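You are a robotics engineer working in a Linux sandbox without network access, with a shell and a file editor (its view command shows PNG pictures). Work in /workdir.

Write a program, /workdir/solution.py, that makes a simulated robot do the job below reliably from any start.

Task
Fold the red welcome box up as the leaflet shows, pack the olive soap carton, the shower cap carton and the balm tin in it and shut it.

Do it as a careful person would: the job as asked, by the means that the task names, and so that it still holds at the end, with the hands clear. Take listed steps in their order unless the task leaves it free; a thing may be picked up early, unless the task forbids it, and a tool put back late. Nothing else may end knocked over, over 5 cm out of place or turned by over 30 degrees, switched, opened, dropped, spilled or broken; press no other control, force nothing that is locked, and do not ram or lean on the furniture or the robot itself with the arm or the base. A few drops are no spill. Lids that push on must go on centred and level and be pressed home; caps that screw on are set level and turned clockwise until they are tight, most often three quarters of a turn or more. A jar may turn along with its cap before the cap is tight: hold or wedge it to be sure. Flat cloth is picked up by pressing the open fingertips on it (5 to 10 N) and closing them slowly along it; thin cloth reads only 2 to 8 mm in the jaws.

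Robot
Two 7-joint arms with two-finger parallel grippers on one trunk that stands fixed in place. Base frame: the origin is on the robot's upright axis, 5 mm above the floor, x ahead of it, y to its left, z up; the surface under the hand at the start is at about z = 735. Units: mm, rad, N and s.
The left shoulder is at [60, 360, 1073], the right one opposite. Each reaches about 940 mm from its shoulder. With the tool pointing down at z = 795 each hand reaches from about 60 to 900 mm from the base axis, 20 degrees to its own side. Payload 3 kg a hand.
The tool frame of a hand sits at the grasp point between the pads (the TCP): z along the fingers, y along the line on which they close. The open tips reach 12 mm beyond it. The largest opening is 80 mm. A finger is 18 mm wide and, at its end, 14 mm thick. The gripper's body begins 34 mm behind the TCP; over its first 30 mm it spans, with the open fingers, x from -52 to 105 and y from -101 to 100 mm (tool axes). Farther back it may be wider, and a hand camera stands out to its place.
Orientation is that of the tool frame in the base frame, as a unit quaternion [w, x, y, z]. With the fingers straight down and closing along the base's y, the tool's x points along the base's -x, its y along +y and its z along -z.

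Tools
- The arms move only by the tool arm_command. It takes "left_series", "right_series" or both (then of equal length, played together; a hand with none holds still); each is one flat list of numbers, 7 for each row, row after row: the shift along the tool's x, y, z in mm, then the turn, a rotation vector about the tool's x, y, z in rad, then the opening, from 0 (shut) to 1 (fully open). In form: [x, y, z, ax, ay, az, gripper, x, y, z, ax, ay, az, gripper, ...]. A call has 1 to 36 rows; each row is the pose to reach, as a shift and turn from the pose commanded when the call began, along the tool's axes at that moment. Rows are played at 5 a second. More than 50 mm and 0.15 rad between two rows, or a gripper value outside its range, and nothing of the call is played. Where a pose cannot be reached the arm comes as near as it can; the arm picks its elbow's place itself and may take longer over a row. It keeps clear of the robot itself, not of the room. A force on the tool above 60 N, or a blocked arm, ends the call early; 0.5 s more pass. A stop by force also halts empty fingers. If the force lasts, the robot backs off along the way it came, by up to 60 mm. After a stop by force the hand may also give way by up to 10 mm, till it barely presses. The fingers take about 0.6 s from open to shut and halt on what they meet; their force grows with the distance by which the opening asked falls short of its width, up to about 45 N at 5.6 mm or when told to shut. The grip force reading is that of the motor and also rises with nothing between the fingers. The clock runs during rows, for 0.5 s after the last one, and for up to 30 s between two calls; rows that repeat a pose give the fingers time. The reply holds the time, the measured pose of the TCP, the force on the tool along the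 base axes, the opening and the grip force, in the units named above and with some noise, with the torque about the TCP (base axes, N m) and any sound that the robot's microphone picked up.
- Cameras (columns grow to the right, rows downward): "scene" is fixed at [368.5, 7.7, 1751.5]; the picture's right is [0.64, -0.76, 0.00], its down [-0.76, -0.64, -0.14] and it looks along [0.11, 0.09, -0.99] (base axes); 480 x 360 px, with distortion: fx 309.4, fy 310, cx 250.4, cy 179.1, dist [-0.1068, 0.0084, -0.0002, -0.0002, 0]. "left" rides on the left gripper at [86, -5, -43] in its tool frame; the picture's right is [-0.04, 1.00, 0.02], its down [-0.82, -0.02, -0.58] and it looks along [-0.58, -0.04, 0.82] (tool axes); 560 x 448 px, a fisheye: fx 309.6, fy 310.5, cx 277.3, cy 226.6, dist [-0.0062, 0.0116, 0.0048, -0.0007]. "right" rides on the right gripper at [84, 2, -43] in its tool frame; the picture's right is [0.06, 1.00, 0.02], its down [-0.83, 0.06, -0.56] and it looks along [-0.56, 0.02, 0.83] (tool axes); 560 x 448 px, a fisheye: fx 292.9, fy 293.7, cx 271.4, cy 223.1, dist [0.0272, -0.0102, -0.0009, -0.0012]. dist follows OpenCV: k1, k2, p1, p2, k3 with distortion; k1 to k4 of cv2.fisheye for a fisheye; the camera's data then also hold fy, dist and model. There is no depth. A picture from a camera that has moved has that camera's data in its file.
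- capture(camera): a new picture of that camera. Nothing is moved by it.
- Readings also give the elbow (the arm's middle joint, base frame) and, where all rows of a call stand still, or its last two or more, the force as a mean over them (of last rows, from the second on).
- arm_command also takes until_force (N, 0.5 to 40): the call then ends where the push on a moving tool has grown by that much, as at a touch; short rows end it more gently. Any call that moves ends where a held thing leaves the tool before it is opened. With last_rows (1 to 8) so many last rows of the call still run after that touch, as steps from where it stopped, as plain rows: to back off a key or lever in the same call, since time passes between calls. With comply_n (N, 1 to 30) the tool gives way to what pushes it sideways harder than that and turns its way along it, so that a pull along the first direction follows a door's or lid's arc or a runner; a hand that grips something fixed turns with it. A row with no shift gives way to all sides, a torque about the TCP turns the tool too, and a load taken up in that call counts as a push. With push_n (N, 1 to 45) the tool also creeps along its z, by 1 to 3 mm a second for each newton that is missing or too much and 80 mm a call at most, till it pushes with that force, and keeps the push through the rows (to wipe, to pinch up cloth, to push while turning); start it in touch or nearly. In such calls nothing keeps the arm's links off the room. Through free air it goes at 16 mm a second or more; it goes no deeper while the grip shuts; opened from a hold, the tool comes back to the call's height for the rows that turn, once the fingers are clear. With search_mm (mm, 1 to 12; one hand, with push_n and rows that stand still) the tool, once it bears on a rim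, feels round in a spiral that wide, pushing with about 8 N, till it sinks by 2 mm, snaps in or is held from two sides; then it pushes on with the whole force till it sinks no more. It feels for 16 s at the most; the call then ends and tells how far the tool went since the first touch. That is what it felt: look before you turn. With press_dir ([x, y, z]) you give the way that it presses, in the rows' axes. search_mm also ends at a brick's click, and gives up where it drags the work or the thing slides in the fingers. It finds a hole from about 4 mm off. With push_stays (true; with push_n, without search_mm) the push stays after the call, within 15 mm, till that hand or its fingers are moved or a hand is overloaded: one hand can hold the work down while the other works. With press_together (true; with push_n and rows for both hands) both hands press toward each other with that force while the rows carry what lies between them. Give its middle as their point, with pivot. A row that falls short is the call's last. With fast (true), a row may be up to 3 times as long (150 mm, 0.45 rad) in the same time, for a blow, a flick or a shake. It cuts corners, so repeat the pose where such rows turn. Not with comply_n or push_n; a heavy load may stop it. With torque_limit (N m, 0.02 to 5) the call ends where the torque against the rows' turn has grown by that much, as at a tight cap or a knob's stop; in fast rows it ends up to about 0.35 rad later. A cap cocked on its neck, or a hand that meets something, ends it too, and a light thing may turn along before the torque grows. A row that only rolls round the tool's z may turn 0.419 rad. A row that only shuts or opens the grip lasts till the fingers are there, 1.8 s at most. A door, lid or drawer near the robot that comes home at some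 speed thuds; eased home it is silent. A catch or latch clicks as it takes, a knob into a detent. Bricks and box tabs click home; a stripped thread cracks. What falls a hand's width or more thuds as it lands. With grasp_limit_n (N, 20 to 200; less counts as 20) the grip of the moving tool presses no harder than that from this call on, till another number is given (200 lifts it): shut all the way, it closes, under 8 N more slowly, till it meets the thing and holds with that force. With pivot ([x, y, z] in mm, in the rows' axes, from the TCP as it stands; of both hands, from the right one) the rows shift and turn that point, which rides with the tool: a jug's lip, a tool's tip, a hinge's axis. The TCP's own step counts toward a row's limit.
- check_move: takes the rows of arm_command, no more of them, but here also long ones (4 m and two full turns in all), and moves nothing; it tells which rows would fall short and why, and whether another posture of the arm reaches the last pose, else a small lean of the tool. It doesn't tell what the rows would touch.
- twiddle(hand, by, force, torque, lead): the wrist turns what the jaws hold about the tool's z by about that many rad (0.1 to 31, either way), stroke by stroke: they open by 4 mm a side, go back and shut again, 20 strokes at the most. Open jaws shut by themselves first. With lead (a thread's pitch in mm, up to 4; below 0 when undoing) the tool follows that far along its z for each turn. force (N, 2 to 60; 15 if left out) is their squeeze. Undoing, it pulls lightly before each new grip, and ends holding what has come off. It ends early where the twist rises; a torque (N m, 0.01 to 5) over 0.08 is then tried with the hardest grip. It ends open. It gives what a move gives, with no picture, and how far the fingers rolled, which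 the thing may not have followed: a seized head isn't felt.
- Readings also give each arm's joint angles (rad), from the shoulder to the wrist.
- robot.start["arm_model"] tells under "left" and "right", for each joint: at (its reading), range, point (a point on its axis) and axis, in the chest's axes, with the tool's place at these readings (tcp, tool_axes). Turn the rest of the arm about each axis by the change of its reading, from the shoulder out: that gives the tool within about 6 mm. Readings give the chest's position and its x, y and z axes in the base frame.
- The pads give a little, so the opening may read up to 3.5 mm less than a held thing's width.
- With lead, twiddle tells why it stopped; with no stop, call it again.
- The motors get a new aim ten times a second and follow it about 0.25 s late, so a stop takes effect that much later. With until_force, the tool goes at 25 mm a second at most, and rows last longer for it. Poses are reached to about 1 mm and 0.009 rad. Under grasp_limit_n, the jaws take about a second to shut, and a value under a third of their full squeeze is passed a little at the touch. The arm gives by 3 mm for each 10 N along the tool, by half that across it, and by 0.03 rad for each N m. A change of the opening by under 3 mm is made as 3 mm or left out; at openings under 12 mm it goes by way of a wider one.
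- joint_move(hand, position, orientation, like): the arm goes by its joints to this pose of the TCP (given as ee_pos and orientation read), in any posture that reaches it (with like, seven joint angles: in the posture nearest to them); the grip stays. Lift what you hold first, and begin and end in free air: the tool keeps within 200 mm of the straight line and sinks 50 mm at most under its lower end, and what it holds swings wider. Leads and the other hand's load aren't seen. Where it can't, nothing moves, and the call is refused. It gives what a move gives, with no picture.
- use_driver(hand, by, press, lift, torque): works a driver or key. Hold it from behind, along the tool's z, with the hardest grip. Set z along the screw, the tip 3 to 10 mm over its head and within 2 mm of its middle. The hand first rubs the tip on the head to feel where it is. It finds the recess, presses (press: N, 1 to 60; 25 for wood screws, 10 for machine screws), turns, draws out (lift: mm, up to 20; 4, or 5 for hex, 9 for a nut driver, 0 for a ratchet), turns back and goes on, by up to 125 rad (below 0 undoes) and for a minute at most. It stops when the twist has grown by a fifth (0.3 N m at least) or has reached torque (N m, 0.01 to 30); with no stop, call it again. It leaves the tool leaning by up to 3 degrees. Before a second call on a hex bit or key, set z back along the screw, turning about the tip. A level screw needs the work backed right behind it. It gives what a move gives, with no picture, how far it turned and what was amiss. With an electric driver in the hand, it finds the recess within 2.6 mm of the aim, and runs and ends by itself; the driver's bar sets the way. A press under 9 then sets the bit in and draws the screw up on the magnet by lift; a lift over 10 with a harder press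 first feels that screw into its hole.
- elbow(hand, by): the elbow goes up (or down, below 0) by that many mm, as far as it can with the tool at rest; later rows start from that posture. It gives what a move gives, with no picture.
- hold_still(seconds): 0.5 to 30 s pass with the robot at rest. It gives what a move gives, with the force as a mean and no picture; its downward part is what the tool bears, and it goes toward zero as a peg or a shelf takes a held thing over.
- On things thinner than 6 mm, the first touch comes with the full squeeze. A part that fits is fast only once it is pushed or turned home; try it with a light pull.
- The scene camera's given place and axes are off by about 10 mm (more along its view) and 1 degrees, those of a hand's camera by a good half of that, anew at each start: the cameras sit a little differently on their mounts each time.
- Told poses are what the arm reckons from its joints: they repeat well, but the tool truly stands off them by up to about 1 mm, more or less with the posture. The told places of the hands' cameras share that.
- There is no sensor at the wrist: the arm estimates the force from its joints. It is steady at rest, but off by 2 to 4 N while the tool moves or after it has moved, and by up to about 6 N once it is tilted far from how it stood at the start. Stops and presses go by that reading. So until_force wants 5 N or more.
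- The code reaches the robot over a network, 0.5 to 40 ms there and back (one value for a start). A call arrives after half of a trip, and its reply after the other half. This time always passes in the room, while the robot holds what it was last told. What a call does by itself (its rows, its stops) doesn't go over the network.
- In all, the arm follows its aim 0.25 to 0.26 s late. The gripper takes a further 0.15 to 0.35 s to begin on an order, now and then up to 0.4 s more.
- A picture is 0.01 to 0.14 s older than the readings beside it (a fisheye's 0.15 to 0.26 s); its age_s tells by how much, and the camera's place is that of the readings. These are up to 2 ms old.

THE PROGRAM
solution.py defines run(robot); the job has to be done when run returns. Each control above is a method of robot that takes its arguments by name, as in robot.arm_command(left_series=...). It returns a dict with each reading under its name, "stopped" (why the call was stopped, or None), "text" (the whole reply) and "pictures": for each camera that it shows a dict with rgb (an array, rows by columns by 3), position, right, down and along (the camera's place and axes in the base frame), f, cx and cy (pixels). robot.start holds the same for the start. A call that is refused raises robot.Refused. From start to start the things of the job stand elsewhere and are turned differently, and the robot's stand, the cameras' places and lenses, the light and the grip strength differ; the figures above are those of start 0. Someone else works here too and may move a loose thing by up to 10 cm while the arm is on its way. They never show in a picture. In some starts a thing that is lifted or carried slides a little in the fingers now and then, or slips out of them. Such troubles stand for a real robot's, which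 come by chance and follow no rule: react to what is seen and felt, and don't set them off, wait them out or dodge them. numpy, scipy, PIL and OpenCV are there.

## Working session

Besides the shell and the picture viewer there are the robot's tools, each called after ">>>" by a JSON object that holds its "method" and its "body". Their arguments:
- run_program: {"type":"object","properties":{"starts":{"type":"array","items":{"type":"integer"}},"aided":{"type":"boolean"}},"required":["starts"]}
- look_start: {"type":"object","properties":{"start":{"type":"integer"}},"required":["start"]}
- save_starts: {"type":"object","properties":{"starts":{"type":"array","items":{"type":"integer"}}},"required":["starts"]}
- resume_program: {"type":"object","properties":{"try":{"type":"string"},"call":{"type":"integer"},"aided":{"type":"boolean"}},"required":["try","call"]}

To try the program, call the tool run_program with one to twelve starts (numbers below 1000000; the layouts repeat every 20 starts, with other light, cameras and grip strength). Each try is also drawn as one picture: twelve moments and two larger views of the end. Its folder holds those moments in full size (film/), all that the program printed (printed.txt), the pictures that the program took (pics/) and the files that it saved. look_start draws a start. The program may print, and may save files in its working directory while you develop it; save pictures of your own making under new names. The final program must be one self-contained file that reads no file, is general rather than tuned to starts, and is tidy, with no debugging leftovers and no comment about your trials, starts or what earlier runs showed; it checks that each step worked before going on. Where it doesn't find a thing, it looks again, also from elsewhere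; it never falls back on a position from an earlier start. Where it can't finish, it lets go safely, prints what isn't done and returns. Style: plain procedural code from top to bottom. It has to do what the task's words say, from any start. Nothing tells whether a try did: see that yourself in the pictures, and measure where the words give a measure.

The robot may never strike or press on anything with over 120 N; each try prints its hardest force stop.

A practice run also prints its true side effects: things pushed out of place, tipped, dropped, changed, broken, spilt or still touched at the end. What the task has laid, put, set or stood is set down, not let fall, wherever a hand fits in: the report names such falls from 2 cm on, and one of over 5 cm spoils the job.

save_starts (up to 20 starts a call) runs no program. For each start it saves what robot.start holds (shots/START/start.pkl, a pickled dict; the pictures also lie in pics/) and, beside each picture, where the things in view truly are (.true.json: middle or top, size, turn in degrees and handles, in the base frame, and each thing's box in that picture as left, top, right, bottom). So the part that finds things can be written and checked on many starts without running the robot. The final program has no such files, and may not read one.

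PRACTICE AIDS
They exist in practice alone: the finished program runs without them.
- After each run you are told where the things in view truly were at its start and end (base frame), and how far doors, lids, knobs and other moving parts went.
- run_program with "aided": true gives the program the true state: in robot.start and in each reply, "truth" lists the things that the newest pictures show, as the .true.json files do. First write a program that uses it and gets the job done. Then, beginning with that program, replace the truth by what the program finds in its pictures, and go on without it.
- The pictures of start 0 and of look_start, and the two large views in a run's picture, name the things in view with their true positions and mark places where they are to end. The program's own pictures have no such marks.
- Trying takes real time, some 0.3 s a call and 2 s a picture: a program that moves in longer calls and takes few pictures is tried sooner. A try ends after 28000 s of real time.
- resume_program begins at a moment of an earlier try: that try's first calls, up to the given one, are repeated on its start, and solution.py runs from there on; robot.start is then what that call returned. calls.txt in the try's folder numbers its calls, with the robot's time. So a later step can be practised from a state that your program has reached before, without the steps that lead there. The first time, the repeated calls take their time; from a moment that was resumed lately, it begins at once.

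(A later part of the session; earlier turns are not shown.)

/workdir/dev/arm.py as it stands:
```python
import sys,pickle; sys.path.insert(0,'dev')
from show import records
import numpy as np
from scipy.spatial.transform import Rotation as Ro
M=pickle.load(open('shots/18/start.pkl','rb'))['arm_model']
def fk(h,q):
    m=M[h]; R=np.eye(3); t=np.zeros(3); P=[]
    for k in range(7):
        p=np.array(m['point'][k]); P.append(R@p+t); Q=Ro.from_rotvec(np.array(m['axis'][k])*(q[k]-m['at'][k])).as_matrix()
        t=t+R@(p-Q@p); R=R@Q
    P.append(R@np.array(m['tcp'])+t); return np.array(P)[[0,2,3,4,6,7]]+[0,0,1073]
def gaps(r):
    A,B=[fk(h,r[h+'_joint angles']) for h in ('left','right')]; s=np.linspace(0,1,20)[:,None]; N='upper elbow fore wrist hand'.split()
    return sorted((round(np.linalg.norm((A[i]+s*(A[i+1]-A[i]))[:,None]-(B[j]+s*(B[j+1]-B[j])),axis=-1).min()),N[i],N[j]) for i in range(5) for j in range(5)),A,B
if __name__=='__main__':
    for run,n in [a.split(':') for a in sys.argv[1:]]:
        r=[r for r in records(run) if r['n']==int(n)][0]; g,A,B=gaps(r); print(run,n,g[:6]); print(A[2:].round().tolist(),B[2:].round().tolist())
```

```bash
cd /workdir && cat src/70_pack.py src/80_shut.py src/90_run.py
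```

```text
# ---------------------------------------------------------------- packing

def fit_item(name, points, place):
    """Fit an item's solid to the points of its patch, which a camera at `place` casts on the plane that it lies on.

    Gives the item and how badly it fits.
    """
    ways = np.array([level(heading)[:2] for heading in range(0, 360, 10)])
    reaches = (points @ ways.T).max(axis=0)

    def misses(values, usual):
        axes = np.abs(ways @ turn(UP, values[2])[:2, :2])
        foot = ways @ values[:2] + (values[3:5].mean() if name == "balm tin" else axes @ values[3:5]) / 2
        top = foot + (foot - ways @ place[:2]) * values[5] / (place[2] - values[5])
        miss = np.maximum(foot, top) - reaches
        if name == "balm tin":
            miss *= np.where((top > foot + 2) & (miss > 0), 0.1, 1.0)
        return np.append(np.arcsinh(miss), (values[3:] - usual) / (0.05 * usual))

    options = []
    for rarity, order in ((0, (0, 1, 2)), (5, (0, 2, 1)), (5, (1, 2, 0)))[:1 if name == "balm tin" else 3]:
        usual = np.array(ITEMS[name][0], float)[list(order)]
        for yaw in (0, 45, 90, 135):
            fit = least_squares(misses, np.concatenate([points.mean(axis=0), [yaw], usual]), args=(usual,), max_nfev=25)
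            options.append(({"place": fit.x[:2], "yaw": fit.x[2], "size": fit.x[3:]}, fit.cost + rarity))
    return min(options, key=lambda option: option[1])


def patches_of(mask):
    """The cells of each patch in a mask that is about as large as one of the toiletries."""
    mask = mask.astype(np.uint8)
    patches, _ = ndimage.label(cv2.dilate(cv2.morphologyEx(mask, cv2.MORPH_OPEN, np.ones((2, 2))), np.ones((7, 7))))
    found = []
    for number, (rows, columns) in enumerate(ndimage.find_objects(patches), 1):
        patch = (patches[rows, columns] == number) & (mask[rows, columns] > 0)
        if 38 < max(patch.shape) < 150 and patch.sum() > 150:
            found.append(np.argwhere(patch) + [rows.start, columns.start])
    return found


def showing(name, colours):
    """How strongly colours seen by the right hand's camera show an item's hue; 0 where they have another."""
    tint = tint_of(cv2.GaussianBlur(colours, (0, 0), 0.7)) - state["table tint"]["right"] - WHITE_AGAINST_TABLE
    strength = tint @ level(ITEMS[name][1])[:2]
    return strength * ((tint[..., 0] < 0.55) & (strength > cosd(33) * np.linalg.norm(tint, axis=-1)))


def find_items(view):
    """The toiletries that a view shows, by name."""
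    place = eye(view)[0] - UP * (state["box"]["z"] + FLOOR)
    steps = np.arange(-1.6 * place[2], 1.6 * place[2])
    colours, seen = from_above(view, state["box"]["z"] + FLOOR, place[0] + steps, place[1] + steps)
    found = {}
    for name in ITEMS:
        strength = seen * showing(name, colours)
        patches = [place[:2] + steps[cells] for least in (0.15, 0.24, 0.34, 0.45, 0.56) for cells in patches_of(strength > least)]
        fits = [fit_item(name, points, place) for points in patches if on_table(points).mean() > 0 and np.linalg.norm(points.mean(axis=0) - SHOULDER["right"]) < 790]
        item, misfit = min(fits, key=lambda fit: fit[1], default=(None, np.inf))
        note('item', name[:4], round(misfit, 1), item and np.round([*item['place'], item['yaw'], *item['size']], 1).tolist())
        if misfit < 24:
            found[name] = item
    return found


def gap_to(name, item, points):
    """How far level points are from an item's sides."""
    local = np.abs((points - item["place"]) @ turn(UP, item["yaw"])[:2, :2])
    if name == "balm tin":
        return np.linalg.norm(local, axis=1) - item["size"][0] / 2
    return np.linalg.norm(np.maximum(local - item["size"][:2] / 2, 0), axis=1)


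def beyond_walls(points):
    """How far level points lie outside the box's walls; below 0 inside."""
    box = state["box"]
    return np.max(np.abs((points - [box["x"], box["y"]]) @ turn(UP, box["yaw"])[:2, :2]) - [88, 68], axis=-1)


def is_inside(place):
    return beyond_walls(place) < -15


def best_grip(name, items):
    """The grip that leaves the fingers most room: its place, the hand's heading, the width gripped, the opening and that room.

    Only the item that goes into the middle of the empty box can be set down there with the jaws across its short side.
    """
    item = items[name]
    either_way = name == "olive soap carton" and not state["packed"]
    turns = range(0, 180, 15) if name == "balm tin" else (0, 90) if either_way else (90,)
    options = []
    for angle in turns:
        heading = (item["yaw"] + angle - 95) % 180 + 95
        width = item["size"][0 if angle else 1]
        for play in (9, 5):
            opening = min(80, width + 2 * play)
            fingers = np.array([(x, side * (opening / 2 + y)) for x in (-9, 0, 9) for y in (0, 8, 17) for side in (-1, 1)])
            fingers = item["place"] + fingers @ turn(UP, heading)[:2, :2].T
            gaps = [gap_to(other, items[other], fingers).min() for other in items if other != name]
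            room = min(gaps + [(opening - width) / 2, max(0, beyond_walls(fingers).min())])
            options.append({"place": item["place"], "heading": heading, "width": width, "opening": opening, "room": room,
                            "lengthwise": name == "balm tin" or angle > 0})
    return max(options, key=lambda grip: grip["room"] - abs(grip["heading"] - 170) / 100 - grip["lengthwise"])


def hover_over(name, items):
    """Bring the hand over an item, looking again till it lies where the hand is.  Gives the grip, or None if it is gone."""
    grip = best_grip(name, items)
    for _ in range(4):
        swing_to("right", (np.append(items[name]["place"], state["box"]["z"] + 100), attitude(grip["heading"]), 80))
        items = find_items(snap(["right"])[0])
        if name not in items:
            return None
        grip = best_grip(name, items)
        if np.linalg.norm(grip["place"] - state["right"][0][:2]) < 12:
            return grip
    return None


def seek(name):
    """Look for an item from one place after the other and, unless it lies in the box, end above it.  Gives the grip for it."""
    for x, y in ((450, -120), (540, -90), (430, 40), (540, 60)):
        swing_to("right", (np.array([x, y, state["box"]["z"] + 280]), attitude(180, (8, 0)), 80))
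        items = find_items(snap(["right"])[0])
        grip = name in items and (best_grip if is_inside(items[name]["place"]) else hover_over)(name, items)
        if grip:
            return grip
    raise RuntimeError("the " + name + " was not found")


def carton_in_hand():
    """The middle of what the right hand's camera shows of the frail carton, from the fingertips in the tool's axes."""
    view = snap(["right"])[0]
    tip, rotation, _ = measured("right")
    cells = np.mgrid[-45:46, -45:46, -5:-4].T[0]
    shown = showing(FRAIL, colours_at(view, project(view, tip + cells @ rotation.T))) > 0.2
    note('inhand', shown.sum(), cells[shown].mean(axis=0).round(1) if shown.any() else 0, measured("right")[2], state['reply']['right_gripper_force'])
    return cells[shown].mean(axis=0) if shown.sum() > 400 else np.full(3, np.inf)


def zero_jaws():
    """Shut the empty jaws once: they move by whole millimetres from where they last gripped."""
    set_jaws("right", 0, grasp_limit_n=200)
    set_jaws("right", 80)


def lift_by(height):
    move({"right": [shifted(state["right"], height * UP)]}, speed=25, wait=1)


def grip_lightly(width):
    """Lift the frail carton a little, with the widest opening that holds it: the jaws' least squeeze can crush it."""
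    opening = min(ITEMS[FRAIL][0], key=lambda side: abs(side - width)) + 2.3
    for _ in range(5):
        before = carton_in_hand()
        if np.linalg.norm(before[:2]) > 18:
            break
        set_jaws("right", opening + 6, grasp_limit_n=200)
        opening = set_jaws("right", opening) - 0.8
        lift_by(12)
        if abs(carton_in_hand()[0] - before[0]) < 4:
            return True
        lift_by(-12)
    return False


def grip_firmly(width):
    """Lift a solid item a little.  Tells whether it is in the jaws."""
    if abs(set_jaws("right", 0, grasp_limit_n=20) - width) > 9:
        return False
    lift_by(12)
    return measured("right")[2] > 10


def pick_up(name, grip):
    low = (np.append(grip["place"], state["box"]["z"] + FLOOR + GRIP_HEIGHT), attitude(grip["heading"]), grip["opening"])
    move({"right": [shifted(low, 80 * UP), shifted(low, 50 * UP)]}, wait=2)
    if follow({"right": [shifted(low, 19 * UP)]}, speed=25, until_force=8) == "done":
        feel({"right": -22 * UP})
    lift_by(max(0.8, low[0][2] - state["right"][0][2]))
    grip["height"] = measured("right")[0][2] - state["box"]["z"]
    note('pick', {k: np.round(v, 1).tolist() for k, v in grip.items() if k != 'lengthwise'})
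    state["carrying"] = grip["height"] < FLOOR + GRIP_HEIGHT + 6.5 and (grip_lightly if name == FRAIL else grip_firmly)(grip["width"])
    if not state["carrying"]:
        set_jaws("right", grip["opening"])
    move({"right": [shifted(low, 64 * UP, state["right"][2])]}, speed=80, wait=1)
    return state["carrying"]


def set_down(name, grip):
    """Carry the held item over its place in the box, lower it till it stands and let it go."""
    place = state["packed"][name] = np.array([ITEMS[name][2], 7 if grip["width"] > 63 else 2, 0])
    low = pose(place + grip["height"] * UP, attitude(180 if grip["lengthwise"] else 270), state["right"][2])
    move({"right": [shifted(low, 64 * UP)]}, speed=120, wait=2)
    settle(["right"])
    if follow({"right": [shifted(low, 26 * UP)]}, speed=25, until_force=7) == "done":
        feel({"right": -(27 if name == FRAIL else 30) * UP}, speed=8)
    note('down', to_box(measured("right")[0]).round(1), measured("right")[2])
    set_jaws("right", min(80, measured("right")[2] + 8))
    state["carrying"] = False
    rise(["right"], 100)


def lies_at(name, place):
    """Whether the newest look at the box shows something lighter than its red floor at the item's place."""
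    top = to_world(np.mgrid[-12:13:4, -14:15:4, :1].T[0] + place + (FLOOR + ITEMS[name][0][2]) * UP)
    colours = np.array([colours_at(view, project(view, top)) for view in state["views"]])
    note('lies', name[:4], np.mean((redness(colours) < 0.25) & (colours[..., 1] > 20), axis=(1, 2)).round(2))
    return np.mean((redness(colours) < 0.25) & (colours[..., 1] > 20)) > 0.55


def all_are_packed():
    look({"back wall": (0, 70)}, 80)
    state["packed"] = {name: place for name, place in state["packed"].items() if lies_at(name, place)}
    return len(state["packed"]) == len(ITEMS)


def pack():
    """Pack the items in their order; one that a neighbour leaves no room to grip waits till the others are in."""
    put_off = []
    for _ in range(7):
        name = min((name for name in ITEMS if name not in state["packed"]), key=put_off.count)
        tag('pack ' + name[:4])
        park()
        zero_jaws()
        grip = seek(name)
        if is_inside(grip["place"]):
            state["packed"][name] = to_box(np.append(grip["place"], state["box"]["z"]))
        elif grip["room"] < 1 and name not in put_off:
            put_off.append(name)
        elif pick_up(name, grip):
            set_down(name, grip)
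        if len(state["packed"]) == len(ITEMS) or all_are_packed():
            break


# ---------------------------------------------------------------- shutting

def rising(angle):
    """The direction that rises by `angle` from the way in which the flat lid lay."""
    return np.array([0.0, cosd(angle), sind(angle)])


def lid_end(u, wall, lid):
    return np.array([u, 66.6, CARD / 2]) + 51 * rising(wall) + 123 * rising(wall + lid)


def behind_lid(wall, lid, inset=14.0, opening=66.0):
    """The left hand's front finger against the lid's outer face, `inset` from its end."""
    corner = lid_end(-28, wall, lid) + rising(wall + lid - 90) * CARD / 2 - inset * rising(max(wall + lid, 62))
    return pose(corner, attitude(0, (0, 42)), opening, (0, opening / 2 + 13, 0))


def astride_hinge(lid, behind=0.0, opening=66.0):
    """The left hand with one finger behind the upright back wall and the other on the lid."""
    return pose((-28, 68.5 + behind, 42), attitude(0, (0, 99 - lid)), opening, (0, -opening / 2, 0))


def before_flap(lid, flap):
    """The right hand's fingertips on the outer face of the flap."""
    slope = 90 + lid + flap
    corner = lid_end(14, 90, lid) + 26 * rising(slope) + rising(slope - 90) * CARD / 2
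    return pose(corner, attitude(-90, (0, np.interp(flap, [60, 100], [-32, -25]))), 78, (-8.5, 0, 0))


def lid_must_be_free():
    if np.linalg.norm(force_on("left")) > 18:
        raise RuntimeError("the lid is jammed")


def raise_lid():
    """Hold the front wall down by its corner, push the back wall upright and bring the lid over.

    A lid whose hinge is already creased would fold before the wall, so it is pushed at the hinge and not at its end.
    """
    wall, lid = state["box"]["back wall"], state["box"]["lid"]
    if lid < 30:
        upright = [behind_lid(*stage) for stage in np.linspace((wall, lid), (90, 18), 8)]
        over = [behind_lid(90, *stage) for stage in np.linspace((18, 14, 66), (52, 48, 80), 5)]
    else:
        upright = [astride_hinge(60, behind, 0) for behind in (40, 10)]
        over = [astride_hinge(60, *stage) for stage in np.linspace((10, 14), (0, 66), 10)]
    holder = pose((86, -65, 64), attitude(-90, (0, -45)), 0, (8.5, 0, 0))
    travel({"right": holder, "left": shifted(upright[0], backward(90))}, 230)
    press("right", 20)
    move({"left": upright}, speed=70, wait=10)
    move({"left": over + [astride_hinge(60)]}, speed=40, wait=3)
    move({"right": [holder, shifted(holder, backward(-45) + 25 * UP)]}, speed=80, wait=1)
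    settle(["right"])
    lid_must_be_free()


def tuck_flap():
    """Bend the flap in, lower the lid till the flap is behind the front wall, and press it home."""
    move({"right": [shifted(before_flap(60, 45), backward(-25))]})
    move({"right": [before_flap(60, flap) for flap in range(45, 112, 11)]}, speed=30)
    angles = np.linspace(60, 75, 6)
    move({"left": [astride_hinge(angle) for angle in angles], "right": [before_flap(angle, min(115, 182 - angle)) for angle in angles]}, speed=15)
    lid_must_be_free()
    move({"right": [shifted(state["right"], backward(-90) + 40 * UP)]}, speed=80)
    move({"left": [astride_hinge(angle) for angle in (80, 85, 89)]}, speed=15, spin=10)
    pause(6)
    move({"left": [shifted(state["left"], backward(10) + 10 * UP), shifted(state["left"], backward(150) + 150 * UP)]}, speed=100)
    state["box"].update({"back wall": 88.0, "lid": 91.0, "flap": 90.0})


def press_lid():
    travel({"right": pose((0, -54, 64), attitude(-90), 60)}, 110)
    feel({"right": -16 * UP}, 12, 6)
    pause(8)
    rise(["right"])


def shut():
    if state["box"]["back wall"] + state["box"]["lid"] < 155:
        raise_lid()
        tuck_flap()
    if state["box"]["flap"] > 70:
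        press_lid()


def is_shut():
    look({"back wall": (0, 92), "lid": (0, 96), "flap": (0, 100)}, 0)
    box = state["box"]
    return box["back wall"] > 80 and box["back wall"] + box["lid"] > 174 and box["flap"] > 70


# ---------------------------------------------------------------- the job

def back_off():
    """Set down what is carried, let go of everything and take the hands up."""
    if state["carrying"]:
        feel({"right": (state["box"]["z"] + 5 - state["right"][0][2]) * UP})
        state["carrying"] = False
    for hand in HANDS[::-1]:
        state[hand] = measured(hand)
        set_jaws(hand, min(80, max(30, measured(hand)[2] + 8)))
        lift = max(0.0, state["box"]["z"] + 200 - state[hand][0][2])
        away = shifted(state[hand], -min(lift, 50) * state[hand][1][:, 2])
        follow({hand: [away, shifted(away, max(0.0, lift - 50) * UP)]}, speed=80, wait=1)
    settle(HANDS)


def guarded(what, action):
    """Give what the action gives; if it runs into trouble, tell of it and back off."""
    try:
        return action()
    except (RuntimeError, state["robot"].Refused) as trouble:
        print("Trouble when trying to", what + ":", trouble)
        failed()
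        back_off()
        return False


def try_step(what, action, has_worked):
    """Do a step, up to three times, till it has worked."""
    for attempt in range(3):
        tag(action.__name__ + '+' * attempt)
        guarded(what, action)
        if guarded(what, has_worked):
            return True
        print("Not yet done:", what)
        failed()
    return False


def run(robot):
    state.update({"robot": robot, "reply": robot.start, "box": flat_blank(0.0, 0.0, TABLE, 0.0), "share": 0.0, "clicks": 0, "carrying": False,
                  "packed": {}, "table tint": {}, "trims": {hand: np.zeros(6) for hand in HANDS}})
    state.update({hand: measured(hand) for hand in HANDS})
    steps = [("find the flat box", survey, blank_is_known),
             ("turn it to the hands", lay_out, lies_ready),
             ("fold up the sides", fold_sides, sides_stand),
             ("fold in the ears", fold_ears, ears_are_in),
             ("fold and lock the front wall", fold_front, front_is_locked),
             ("crease the back wall", fold_back, back_is_creased),
             ("fold the lid's flap", fold_flap, flap_is_bent),
             ("fold the lid's wings", fold_wings, wings_stand),
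             ("stand the box on its base", set_tray_down, stands_on_base),
             ("pack the toiletries", pack, all_are_packed),
             ("shut the lid", shut, is_shut)]
    steps = begin(robot, steps)
    while steps and try_step(*steps[0]):
        steps.pop(0)
    if steps:
        print("Left undone:", ", ".join(step[0] for step in steps))
    tag('end')
```

```bash
cd /workdir && cat src/40_see.py; cat dev/final.py dev/pl.py dev/elb.py dev/lg.sh
```

```text
# ---------------------------------------------------------------- seeing the box

def as_view(hand, picture):
    return dict(picture, hand=hand, rgb=picture["rgb"].astype(np.float32),
                axes=np.stack([picture["right"], picture["down"], picture["along"]], axis=1))


def snap(hands):
    pause(0.5)
    return [as_view(hand, state["robot"].capture(camera=hand)["pictures"][hand]) for hand in hands]


def eye(view, trims=None):
    """The camera's place and axes, corrected by what was learnt about its mount."""
    trim = (trims or state["trims"])[view["hand"]]
    return view["position"] + view["axes"] @ trim[:3], view["axes"] @ turn(trim[3:], 1.0)


def project(view, points, trims=None):
    place, axes = eye(view, trims)
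    local = (points - place) @ axes
    radius = np.hypot(local[..., 0], local[..., 1]) + 1e-9
    angle = np.arctan2(radius, local[..., 2])
    square = np.minimum(angle, 1.2) ** 2
    k = view["dist"]
    scale = angle * (1 + square * (k[0] + square * (k[1] + square * (k[2] + square * k[3])))) / radius
    return np.stack([view["f"] * local[..., 0] * scale + view["cx"], view["fy"] * local[..., 1] * scale + view["cy"]], axis=-1)


def in_picture(view, pixels):
    height, width = view["rgb"].shape[:2]
    column, row = pixels[..., 0], pixels[..., 1]
    lit = np.hypot(column - view["cx"], row - view["cy"]) < 0.52 * width
    return lit & (column > 2) & (column < width - 3) & (row > 2) & (row < height - 3)


def colours_at(view, pixels):
    pixels = pixels.astype(np.float32)
    return cv2.remap(view["rgb"], pixels[..., 0], pixels[..., 1], cv2.INTER_LINEAR)


def redness(colours):
    return (colours[..., 0] - colours[..., 1]) / (colours[..., 0] + colours[..., 1] + 12.0)


def tint_of(colours):
    """Red and blue against green, which light and shade hardly change."""
    logs = np.log(colours + 6.0)
    return logs[..., ::2] - logs[..., 1:2]


def from_above(view, height, xs=MAP_X, ys=MAP_Y):
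    """The picture laid out on a level plane, and which cells of the plane it covers."""
    pixels = project(view, np.stack(np.meshgrid(xs, ys, [height], indexing="ij"), axis=-1)[:, :, 0])
    return colours_at(view, pixels), in_picture(view, pixels)


def flat_blank(x, y, z, yaw):
    return dict({name: 0.0 for name in PANELS if name != "base"}, x=x, y=y, z=z, yaw=yaw, tipped=0.0)


def footprint(box):
    cells = np.zeros((MAP_X.size, MAP_Y.size), np.uint8)
    for name, (rotation, shift) in panel_frames(box).items():
        corners = np.array(PANELS[name][3]) @ rotation[:, :2].T + shift
        cv2.fillConvexPoly(cells, np.round((corners[:, 1::-1] - [MAP_Y[0], MAP_X[0]]) / CELL).astype(np.int32), 1)
    return cells


def find_blank(views, height):
    """The flat blank's rough place, by matching its outline with what is red on the table; None if it isn't there."""
    votes = np.zeros((MAP_X.size, MAP_Y.size), np.float32)
    for view in views:
        colours, seen = from_above(view, height)
        votes += seen * np.where(redness(colours) > 0.33, 1.5, -1.0)
    votes = np.pad(np.clip(votes, -1, 1), 80)
    best = (0.0, None)
    for yaw in range(-180, 180, 4):
        shape = footprint(flat_blank(MAP_X[80], MAP_Y[80], height, yaw))[:161, :161].astype(np.float32)
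        scores = cv2.matchTemplate(votes, 2 * shape - cv2.dilate(shape, np.ones((9, 9))), cv2.TM_CCORR) / shape.sum()
        row, column = np.unravel_index(scores.argmax(), scores.shape)
        if scores.max() > best[0]:
            best = (scores.max(), flat_blank(MAP_X[row], MAP_Y[column], height, yaw))
    return best[1] if best[0] > 0.8 else None


def bare_table(view):
    """The cells in which this view shows the table's top, whose tint it learns from the cells around the blank."""
    colours, seen = from_above(view, state["box"]["z"])
    colours = cv2.GaussianBlur(colours, (0, 0), 0.8)
    tint, light = tint_of(colours), colours[..., 1]
    away = ndimage.distance_transform_edt(1 - footprint(state["box"])) * CELL
    ring = seen & (away > 12) & (away < 60) & (redness(colours) < 0.15)
    if ring.sum() < 400:
        return np.zeros_like(seen)
    ring &= tint[..., 0] < np.percentile(tint[ring][:, 0], 20) + 0.08
    usual = state["table tint"][view["hand"]] = np.median(tint[ring], axis=0)
    alike = seen & np.all(np.abs(tint - usual) < [0.1, 0.3], axis=-1) & (light > 0.2 * np.median(light[ring]))
    return ndimage.binary_opening(alike, iterations=2)


def map_table(views):
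    """Note the table's near edge and, for each cell, the distance to the nearest thing other than the blank."""
    box = state["box"]
    blank = ndimage.binary_dilation(footprint(box), iterations=3)
    parts, _ = ndimage.label(np.any([bare_table(view) for view in views], axis=0) | blank)
    free = parts == np.median(parts[blank])
    cells = np.stack(np.meshgrid(MAP_X, MAP_Y, indexing="ij"), axis=-1)
    rim = cells[free & ~np.roll(free, 1, axis=0) & ~blank & (np.abs(cells[..., 1] - box["y"]) < 450)]
    lines = [(level(skew)[:2], offset) for skew in np.arange(-25, 25, 0.5) for offset in level(skew) @ to_world((0, 40, 0)) - np.arange(40, 350, 2)]
    state["edge"] = max(lines, key=lambda line: np.sum(np.abs(rim @ line[0] - line[1]) < 4))
    free = ~ndimage.binary_opening(~free & (on_table(cells) > 15), iterations=2)
    state["room"] = (ndimage.distance_transform_edt(free) - ndimage.distance_transform_edt(~free)) * CELL


def room_at(points):
    cells = (np.asarray(points)[..., :2] - [MAP_X[0], MAP_Y[0]]) / CELL
    return ndimage.map_coordinates(state["room"], np.moveaxis(cells, -1, 0), order=1, mode="nearest")


def on_table(points):
    """How far points lie behind the table's near edge."""
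    return np.asarray(points)[..., :2] @ state["edge"][0] - state["edge"][1]


def rim_samples():
    """Points along both rims of every panel: panel numbers, points and directions, in the flat blank."""
    samples = []
    for number, (_, _, _, outline) in enumerate(PANELS.values()):
        for start, end in zip(np.array(outline), np.roll(outline, -1, axis=0)):
            length = np.linalg.norm(end - start)
            way = (end - start) / length
            for along in np.linspace(4, length - 4, int(length / 6)):
                samples += [(number, *(start + along * way), face, *way, 0.0) for face in (-CARD / 2, CARD / 2)]
    samples = np.array(samples)
    return samples[:, 0].astype(int), samples[:, 1:4], samples[:, 4:]


def placed(box, numbers, points):
    frames = list(panel_frames(box).values())
    rotations, shifts = np.array([frame[0] for frame in frames]), np.array([frame[1] for frame in frames])
    return np.einsum("nij,nj->ni", rotations[numbers], points) + shifts[numbers]


def first_hits(box, place, targets):
    """For rays from `place` through `targets`: the number of the panel met first (-1 for none) and where (1 at the target)."""
    nearest = np.full(len(targets), np.inf)
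    numbers = np.full(len(targets), -1)
    for number, (name, (rotation, shift)) in enumerate(panel_frames(box).items()):
        corners = np.array(PANELS[name][3])
        edges = np.roll(corners, -1, axis=0) - corners
        normals = np.vstack([np.stack([edges[:, 1], -edges[:, 0], 0 * edges[:, 0]], axis=1), UP, -UP])
        limits = np.append(np.sum(normals[:-2, :2] * corners, axis=1), [CARD / 2, CARD / 2])
        slopes = (targets - place) @ rotation @ normals.T + 1e-12
        crossings = (limits - normals @ rotation.T @ (place - shift)) / slopes
        enters = np.where(slopes < 0, crossings, 0.0).max(axis=1)
        hit = (enters < np.where(slopes > 0, crossings, np.inf).min(axis=1)) & (enters < nearest)
        nearest[hit], numbers[hit] = enters[hit], number
    return numbers, nearest


def outline_matches(view, box, span):
    """Pair the rim points that stand against the background with the red border within `span` pixels of them."""
    numbers, points, ways = rim_samples()
    place = eye(view)[0]
    spots = placed(box, numbers, points)
    ahead = placed(box, numbers, points + ways)
    across = np.cross(ahead - spots, spots - place)
    across /= np.linalg.norm(across, axis=1, keepdims=True)
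    covered = {step: first_hits(box, place, spots + step * across)[0] >= 0 for step in (-5.0, -2.5, -0.2, 0.2, 2.5, 5.0)}
    outward = sum(way * (covered[-0.2 * way] & covered[-2.5 * way] & ~covered[0.2 * way] & ~covered[2.5 * way] & ~covered[5.0 * way]) for way in (1, -1))
    pixels = project(view, spots)
    normals = (project(view, ahead) - pixels)[:, ::-1] * [1, -1]
    normals *= np.sign(np.sum(normals * (project(view, spots + across * outward[:, None]) - pixels), axis=1, keepdims=True))
    keep = (outward != 0) & in_picture(view, pixels)
    if not keep.any():
        return numbers[:0], points[:0], pixels[:0], normals[:0], numbers[:0]
    numbers, points, pixels, normals = numbers[keep], points[keep], pixels[keep], normals[keep]
    normals /= np.linalg.norm(normals, axis=1, keepdims=True)

    steps = np.arange(-span - 3, span + 3.1, 0.5)
    tracks = pixels[:, None] + steps[:, None] * normals[:, None]
    colours = colours_at(view, tracks)
    red, seen = redness(colours), in_picture(view, tracks)
    fall = (red[:, :-12] + red[:, 4:-8] - red[:, 8:-4] - red[:, 12:]) / 2
    fall *= (red[:, 2:-10] > 0.3) & (red[:, 12:] < 0.25) & seen[:, 12:] & seen[:, :-12]
    best = np.argmax(fall * (1 - 0.4 * np.abs(steps[6:-6]) / span), axis=1)
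    rows = np.arange(len(best))
    excess = (colours[..., 0] - colours[..., 1])[rows[:, None], best[:, None] + np.arange(13)]
    inside, outside = excess[:, :3].mean(axis=1, keepdims=True), excess[:, -2:].mean(axis=1, keepdims=True)
    share = np.clip((excess - outside) / np.maximum(inside - outside, 1.0), 0, 1)
    found = pixels + (steps[best] - 0.25 + 0.5 * share.sum(axis=1))[:, None] * normals
    good = fall[rows, best] > 0.2
    return numbers[good], points[good], found[good], normals[good], numbers


def fit_box(views, box, spreads, spans=(14, 7, 3, 3), trim=False):
    """Fit the box's outline to the views.  `spreads` names what may change and how sure it was before.

    With `trim` the cameras' mounts are fitted too.  Gives the box and the share of its outline that was found in place.
    """
    names = list(spreads)
    prior = np.array([box[name] for name in names] + [0.0] * 12 * trim)
    spread = np.array(list(spreads.values()) + [6.0, 6.0, 6.0, 0.6, 0.6, 0.6] * 2 * trim)
    values = np.concatenate([prior[:len(names)]] + [state["trims"][hand] for hand in HANDS if trim])

    def unpack(values):
        return dict(box, **dict(zip(names, values))), dict(zip(HANDS, values[-12:].reshape(2, 6))) if trim else state["trims"]

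    def misses(values):
        trial, trims = unpack(values)
        return np.concatenate([np.sum((project(view, placed(trial, numbers, points), trims) - found) * normals, axis=1)
                               for view, (numbers, points, found, normals, _) in zip(views, matches)])

    for span in spans:
        matches = [outline_matches(view, unpack(values)[0], span) for view in views]
        for _ in range(3):
            miss = misses(values)
            slopes = np.stack([misses(values + 0.01 * unit) - miss for unit in np.eye(len(values))], axis=1) / 0.01
            weights = 0.5 / (1 + (miss / (0.25 * span)) ** 2)
            values = values - np.linalg.solve(slopes.T @ (slopes * weights[:, None]) + np.diag(spread ** -2.0),
                                              slopes.T @ (weights * miss) + (values - prior) / spread ** 2)
        state["trims"] = unpack(values)[1]
    return unpack(values)[0], np.sum(np.abs(misses(values)) < 1.5) / max(1, sum(len(match[4]) for match in matches))


def search_box(views, box, ranges):
    """Try place, turn and the angles in `ranges`, one after the other, for the best cover of what is red in the views.

    Gives the box and the share of its silhouette that is wrong.
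    """
    outlines = [np.array(panel[3]) for panel in PANELS.values()]
    outlines = [np.concatenate([corners + part * (np.roll(corners, -1, axis=0) - corners) for part in (0, 0.25, 0.5, 0.75)], axis=1).reshape(-1, 2) for corners in outlines]
    numbers = np.concatenate([np.full(len(outline), number) for number, outline in enumerate(outlines)])
    points = np.pad(np.concatenate(outlines), ((0, 0), (0, 1)))
    votes = []
    for view in views:
        red = redness(cv2.blur(view["rgb"], (3, 3))[::2, ::2])
        votes.append(np.select([red > 0.28, red < -0.01], [1.0, -1.0], -0.2))

    def silhouettes(trial):
        spots = placed(trial, numbers, points)
        masks = [np.zeros(vote.shape, np.uint8) for vote in votes]
        for view, mask in zip(views, masks):
            eighths = np.round(4 * project(view, spots)).astype(np.int32)
            for number in range(len(PANELS)):
                cv2.fillPoly(mask, [eighths[numbers == number]], 1, shift=3)
        return masks

    def score(trial):
        change = sum(abs(trial[name] - box[name]) for name in ranges)
        return sum(vote[mask > 0].sum() for vote, mask in zip(votes, silhouettes(trial))) - 0.7 * change

    limits = {name: (box[name] - reach, box[name] + reach) for name, reach in (("x", 130), ("y", 130), ("yaw", 60))}
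    best = box
    for width in (1.0, 1.0, 0.5, 0.3, 0.2, 0.1, 0.1, 1.0, 0.1, 0.05, 0.05, 0.03):
        for name, (low, high) in dict(limits, **ranges).items():
            values = np.linspace(max(low, best[name] - width * (high - low)), min(high, best[name] + width * (high - low)), 17)
            best = max([best] + [dict(best, **{name: value}) for value in values], key=score)
    masks = silhouettes(best)
    wrong = sum(np.sum((vote < -0.5) & (mask > 0)) + np.sum((vote > 0) & (cv2.dilate(mask, np.ones((31, 31))) > mask)) for vote, mask in zip(votes, masks))
    return best, wrong / max(1, sum(int(mask.sum()) for mask in masks))


"""final.py: solution.py from src without the development calls."""
import glob, re
src = '\n\n\n'.join(open(f).read().strip('\n') for f in sorted(glob.glob('/workdir/src/*.py'))) + '\n'
src = re.sub(r"(?m)^ *(note\(|tag\(|seen\(|failed\(\)|steps = begin\().*\n", '', src)
src = src.replace('for attempt in range(3):', 'for _ in range(3):')
open('/workdir/solution.py', 'w').write(src); compile(src, 'solution.py', 'exec')
print(len(src.splitlines()), 'lines', max(map(len, src.splitlines())), 'wide')
import sys,glob,os; sys.path.insert(0,'dev')
from show import records
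exec(''.join(open(f).read() for f in sorted(glob.glob('/workdir/src/*.py')))); note=lambda *a:state.update(last=a)
seen_=set()
for d in sorted(glob.glob('runs/0[4-9]*'))[::-1]:
    s=int(d.split('start')[1])%20
    if s in seen_ or not os.path.exists(d+'/marks.pkl'): continue
    m=[m for m in records(os.path.basename(d),'marks.pkl') if 'room' in m[2]]
    if not m: continue
    seen_.add(s); state.update(m[0][2]); out=[]
    for job in STATIONS:
        best_place(job); c,x,y,yaw=state['last'][2]; out.append(f'{job[:2]} {c:.0f}:{x:.0f},{y:.0f},{yaw}')
    print(s,' | '.join(out))
import sys,glob,os,pickle; sys.path.insert(0,'dev')
from show import records, turn, UP
from arm import M, Ro, gaps
import numpy as np
C=pickle.load(open('tmp/corners.pkl','rb'))
def balls(q):
    m=M['right']; R=np.eye(3); t=np.zeros(3); P=[]; A=[]
    for k in range(7):
        p=np.array(m['point'][k]); P.append(R@p+t); A.append(R@m['axis'][k]); Q=Ro.from_rotvec(np.array(m['axis'][k])*(q[k]-m['at'][k])).as_matrix()
        t=t+R@(p-Q@p); R=R@Q
    B=[(P[3]+s*A[3],58,'elbow') for s in (-60,0,60)]+[(P[3]+s*(P[4]-P[3]),62,'fore') for s in np.linspace(.2,1,6)]+[(P[6],65,'wrist')]
    return B
def clearance(s,q):
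    c,yaw=C[s]; R=turn(UP,yaw); out=[]
    for p,r,n in balls(q):
        l=R.T@(p-c); out.append((np.hypot(max(0,-l[0]),max(0,l[1]))-r,n))
    return min(out)
if __name__=='__main__':
  for d in sorted(sum([glob.glob(f'runs/{a}*') for a in sys.argv[1:]],[])):
    worst={}; s=int(d.split('start')[1])%20; arm=(1e9,)
    for r in records(os.path.basename(d)):
        if 'right_elbow' in r:
            t=r['tag'].strip('+').split()[0]; g=gaps(r)[0][0]; arm=min(arm,(*g,t,r['n']))
            if s not in C: continue
            g,part=clearance(s,r['right_joint angles'])
            if g<worst.get(t,(1e9,))[0]: worst[t]=(g,r['n'],part,r['right_joint angles'][2],'!' if 'leant' in r['text'] else '')
    print(os.path.basename(d),' '.join(f'{t}:{g:.0f}@{n}({p},j3={j:.1f}){l}' for t,(g,n,p,j,l) in worst.items() if g<45),arm)
#!/bin/bash
# lg.sh RUN [pattern]
for d in /workdir/runs/$1*; do echo "== $(basename $d)"; grep -E "${2:-look|push|Error|^# (pick|down)}" $d/log.txt | sed 's/^# //; s/^look //; s/wrong 0/w/; s/share 0/s/; s/\.0\([],]\)/\1/g; s/True/E/g; s/False/t/g' | cut -c1-170; done
```

```bash
cd /workdir && dev/lg.sh 069_start69 'item|pick|Troub' | head -40; python3 dev/pl.py; python3 dev/elb.py 057 059 063 066 069; cat dev/build.py | head -120
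```

```text
== 069_start69
item oliv 7.3 [486, -210.2, 73.2, 56.7, 39, 19.5]
item show 3.5 [418.3, -177.5, 13.3, 59.7, 39.1, 18]
item balm 3.1 [564.1, -211.7, 35584.3, 45.4, 45.4, 18.2]
item oliv 6.7 [485.1, -209, 72.6, 57.4, 38.1, 19.1]
item show 36.9 [418.4, -177.4, 14.3, 57.3, 38.2, 17.8]
item balm 3.4 [563.9, -210.7, 19100.8, 45.5, 45.5, 19]
pick {'place': [485.1, -209], 'heading': 252.6, 'width': 38.1, 'opening': 56.1, 'room': 9, 'height': 21.3}
item oliv 7.6 [486.7, -209.5, 72.7, 56.9, 39.2, 19.5]
item show 4.0 [418.8, -177.1, 13.3, 59.1, 38.5, 18]
item balm 3.5 [564.6, -211, 780.9, 45.5, 45.5, 18.3]
item oliv 6.4 [485.6, -208.4, 72.5, 57.4, 38, 19.2]
item show 38.5 [418.8, -176.9, 14.1, 57.3, 37.8, 17.8]
item balm 2.8 [564.6, -210, -14145.6, 45.5, 45.5, 18.7]
pick {'place': [485.6, -208.4], 'heading': 252.5, 'width': 38, 'opening': 56, 'room': 9, 'height': 22.0}
item oliv 7.5 [486.5, -209.3, 73.3, 57, 38.8, 19.5]
item show 4.2 [418.6, -176.9, 13.1, 59.8, 39.4, 18.1]
item balm 3.6 [564.7, -211, -12232.2, 45.5, 45.5, 18.2]
item oliv 6.5 [485.5, -208.6, 72.6, 57.4, 38.1, 19.1]
item show 37.7 [419.2, -177, 14.3, 56.3, 37.7, 17.7]
item balm 3.2 [564.4, -210.2, 25224.1, 45.4, 45.4, 19]
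pick {'place': [485.5, -208.6], 'heading': 252.6, 'width': 38.1, 'opening': 56.1, 'room': 9, 'height': 21.8}
item oliv 7.1 [486.9, -209.2, 73.2, 57.1, 38.8, 19.5]
item show 3.8 [418.9, -177.2, 13.7, 57.7, 37.4, 17.9]
item balm 3.3 [565.3, -210.8, 948.8, 45.4, 45.4, 18.2]
item oliv 7.1 [486.2, -207.9, 72.6, 57.4, 38, 19.1]
item show 37.2 [418.6, -176.9, 14.1, 57.4, 37.8, 17.8]
item balm 3.3 [565.2, -209.7, -22611.3, 45.5, 45.5, 18.9]
pick {'place': [486.2, -207.9], 'heading': 252.6, 'width': 38, 'opening': 56, 'room': 9, 'height': 22.1}
item oliv 8.9 [487.3, -209.1, 73.2, 56.9, 38.8, 19.5]
item show 5.2 [417.7, -177.6, 13.1, 60, 38.9, 18]
item balm 2.9 [565.5, -210.7, 201.4, 45.4, 45.4, 18.2]
item oliv 6.8 [486.2, -207.8, 72.6, 57.4, 38, 19.1]
item show 38.4 [418.6, -177.3, 14.3, 56.6, 38.4, 17.8]
item balm 2.6 [565.3, -209.5, -15150.3, 45.4, 45.4, 18.8]
pick {'place': [486.2, -207.8], 'heading': 252.6, 'width': 38, 'opening': 56, 'room': 9, 'height': 21.1}
item oliv 8.7 [487.4, -208.5, 73, 56.7, 39.1, 19.5]
item show 4.5 [417.6, -177.6, 13.4, 59.8, 39.2, 18]
item balm 3.1 [565.5, -210, 152426.8, 45.5, 45.5, 18.2]
item oliv 6.1 [486.4, -207.7, 72.6, 57.9, 38.6, 19.2]
5 wa 19:510,108,65 | fr 78:526,188,15 | ba 36:526,164,5 | wi 106:654,12,80 | li 48:542,52,0
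16 wa 29:542,204,65 | fr 328:606,220,-10 | ba 37:534,164,5 | wi 10:758,108,70 | li 146:566,116,0
9 wa 47:478,220,55 | fr 12:478,148,15 | ba 44:486,100,-10 | wi 160:566,-36,40 | li 49:526,52,-10
7 wa 11:534,148,65 | fr 16:486,164,15 | ba 36:526,164,5 | wi 65:694,156,70 | li 49:518,52,-10
6 wa 10:542,124,65 | fr 25:502,164,15 | ba 36:526,164,5 | wi 8:710,36,70 | li 48:542,52,0
4 wa 38:486,84,55 | fr 12:470,140,15 | ba 46:478,92,-10 | wi 104:598,-28,40 | li 50:534,52,0
3 wa 119:430,292,55 | fr 74:406,252,-10 | ba 93:438,140,-10 | wi 475:542,212,40 | li 74:478,100,-10
1 wa 90:446,276,55 | fr 80:422,268,-10 | ba 93:454,164,-10 | wi 386:558,204,40 | li 172:478,180,0
18 wa 10:542,132,65 | fr 33:510,164,15 | ba 36:526,164,5 | wi 2:734,44,70 | li 48:542,52,0
15 wa 40:582,100,65 | fr 270:574,148,25 | ba 100:566,108,-10 | wi 0:758,20,70 | li 50:558,44,0
0 wa 72:470,284,55 | fr 180:454,308,-10 | ba 37:526,172,5 | wi 104:638,100,40 | li 113:486,164,-10
19 wa 31:502,108,55 | fr 17:478,172,15 | ba 36:526,164,5 | wi 100:606,-4,40 | li 48:542,52,0
17 wa 10:542,132,65 | fr 28:486,180,15 | ba 36:526,164,5 | wi 24:694,60,70 | li 48:542,52,0
14 wa 20:534,196,65 | fr 95:550,188,-10 | ba 36:526,164,5 | wi 20:726,132,70 | li 61:550,76,0
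13 wa 15:518,124,65 | fr 13:478,156,15 | ba 36:526,164,5 | wi 79:630,-4,50 | li 48:542,52,0
11 wa 10:542,124,65 | fr 109:574,156,-10 | ba 36:526,164,5 | wi 13:702,44,70 | li 48:542,52,0
10 wa 43:494,244,55 | fr 13:478,156,15 | ba 43:494,100,-10 | wi 143:574,-28,40 | li 49:526,52,-10
8 wa 150:622,140,65 | fr 502:598,148,25 | ba 184:598,116,-10 | wi 3:758,68,70 | li 66:582,36,0
2 wa 23:526,204,65 | fr 74:470,244,15 | ba 36:526,164,5 | wi 18:726,124,70 | li 49:526,52,-10
12 wa 21:510,140,65 | fr 23:478,188,15 | ba 36:526,164,5 | wi 68:654,36,60 | li 48:542,52,0
057_start40  (105, 'hand', 'hand', 'fold_front', 162)
057_start41  (106, 'hand', 'hand', 'fold_front', 125)
057_start43 fold_back:13@176(fore,j3=-0.6) fold_flap:21@193(fore,j3=-0.6) set_tray_down:35@244(fore,j3=-0.5) pack:2@281(fore,j3=-0.7) shut:24@353(fore,j3=-0.5) (105, 'hand', 'hand', 'fold_front', 154)
057_start45 shut:6@352(fore,j3=-1.1)! (107, 'hand', 'hand', 'fold_front', 150)
057_start49 fold_back:40@192(fore,j3=-0.5) fold_wings:37@254(elbow,j3=-1.3) pack:38@273(elbow,j3=-0.6) shut:23@362(elbow,j3=-0.7)! (105, 'hand', 'hand', 'fold_front', 136)
057_start52 shut:11@349(elbow,j3=-1.7)! (105, 'hand', 'hand', 'fold_front', 124)
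059_start42 fold_back:-4@188(elbow,j3=-0.9)! (105, 'hand', 'hand', 'fold_front', 153)
059_start47 fold_back:11@166(elbow,j3=-0.7) fold_flap:23@193(elbow,j3=-0.6) set_tray_down:26@241(elbow,j3=-0.5) pack:22@332(elbow,j3=-0.6) shut:22@356(elbow,j3=-0.6) (106, 'hand', 'hand', 'fold_front', 142)
059_start48  (104, 'hand', 'hand', 'fold_front', 221)
059_start50 fold_back:0@183(elbow,j3=-0.7)! (105, 'hand', 'hand', 'fold_front', 148)
059_start55  (103, 'fore', 'hand', 'fold_back', 193)
059_start65  (109, 'hand', 'hand', 'fold_front', 156)
059_start72  (106, 'hand', 'hand', 'fold_front', 131)
063_start42  (107, 'hand', 'hand', 'fold_front', 159)
063_start48 shut:31@422(elbow,j3=0.3) (108, 'hand', 'hand', 'fold_front', 179)
063_start50  (106, 'hand', 'hand', 'fold_front', 150)
063_start51 shut:40@366(elbow,j3=0.4) (105, 'hand', 'hand', 'fold_front', 146)
063_start53  (105, 'hand', 'hand', 'fold_front', 150)
063_start55 shut:-4@372(elbow,j3=0.3)! (107, 'hand', 'hand', 'fold_front', 134)
066_start54 pack:33@284(elbow,j3=-0.0) (105, 'hand', 'hand', 'fold_front', 147)
066_start57  (106, 'hand', 'hand', 'fold_front', 149)
066_start58  (106, 'hand', 'hand', 'fold_front', 148)
066_start59  (105, 'hand', 'hand', 'fold_front', 152)
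066_start60  (107, 'hand', 'hand', 'fold_front', 168)
066_start75  (105, 'hand', 'hand', 'fold_front', 143)
069_start61  (106, 'hand', 'hand', 'fold_front', 138)
069_start63  (107, 'hand', 'hand', 'fold_front', 138)
069_start64  (107, 'hand', 'hand', 'fold_front', 137)
069_start66  (107, 'hand', 'hand', 'fold_front', 158)
069_start67  (107, 'hand', 'hand', 'fold_front', 151)
069_start69  (107, 'hand', 'hand', 'fold_front', 148)
069_start76  (104, 'hand', 'hand', 'fold_front', 134)
069_start85 fold_wings:-6@279(elbow,j3=0.5)! (106, 'hand', 'hand', 'fold_front', 150)
"""build.py [OPTIONS [RUN TAG]]: solution.py from src + shim, with the state at TAG of RUN."""
import sys, glob, pickle, base64, zlib
src = ''.join(open(f).read() for f in sorted(glob.glob('/workdir/src/*.py')))
src += '\n' + open('/workdir/dev/shim.py').read(); saved = None
if len(sys.argv) > 2:
    sys.path.insert(0, '/workdir/dev'); from show import records
    m = [m for m in records(sys.argv[2], 'marks.pkl') if m[0] == sys.argv[3]][0]
    saved = base64.b64encode(zlib.compress(pickle.dumps(m))).decode(); print('resume at call', m[1])
src += f'\nSAVED = {saved!r}\nOPTIONS = dict({sys.argv[1] if len(sys.argv) > 1 else ""})\n'
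open('/workdir/solution.py', 'w').write(src); compile(src, 'solution.py', 'exec')
```

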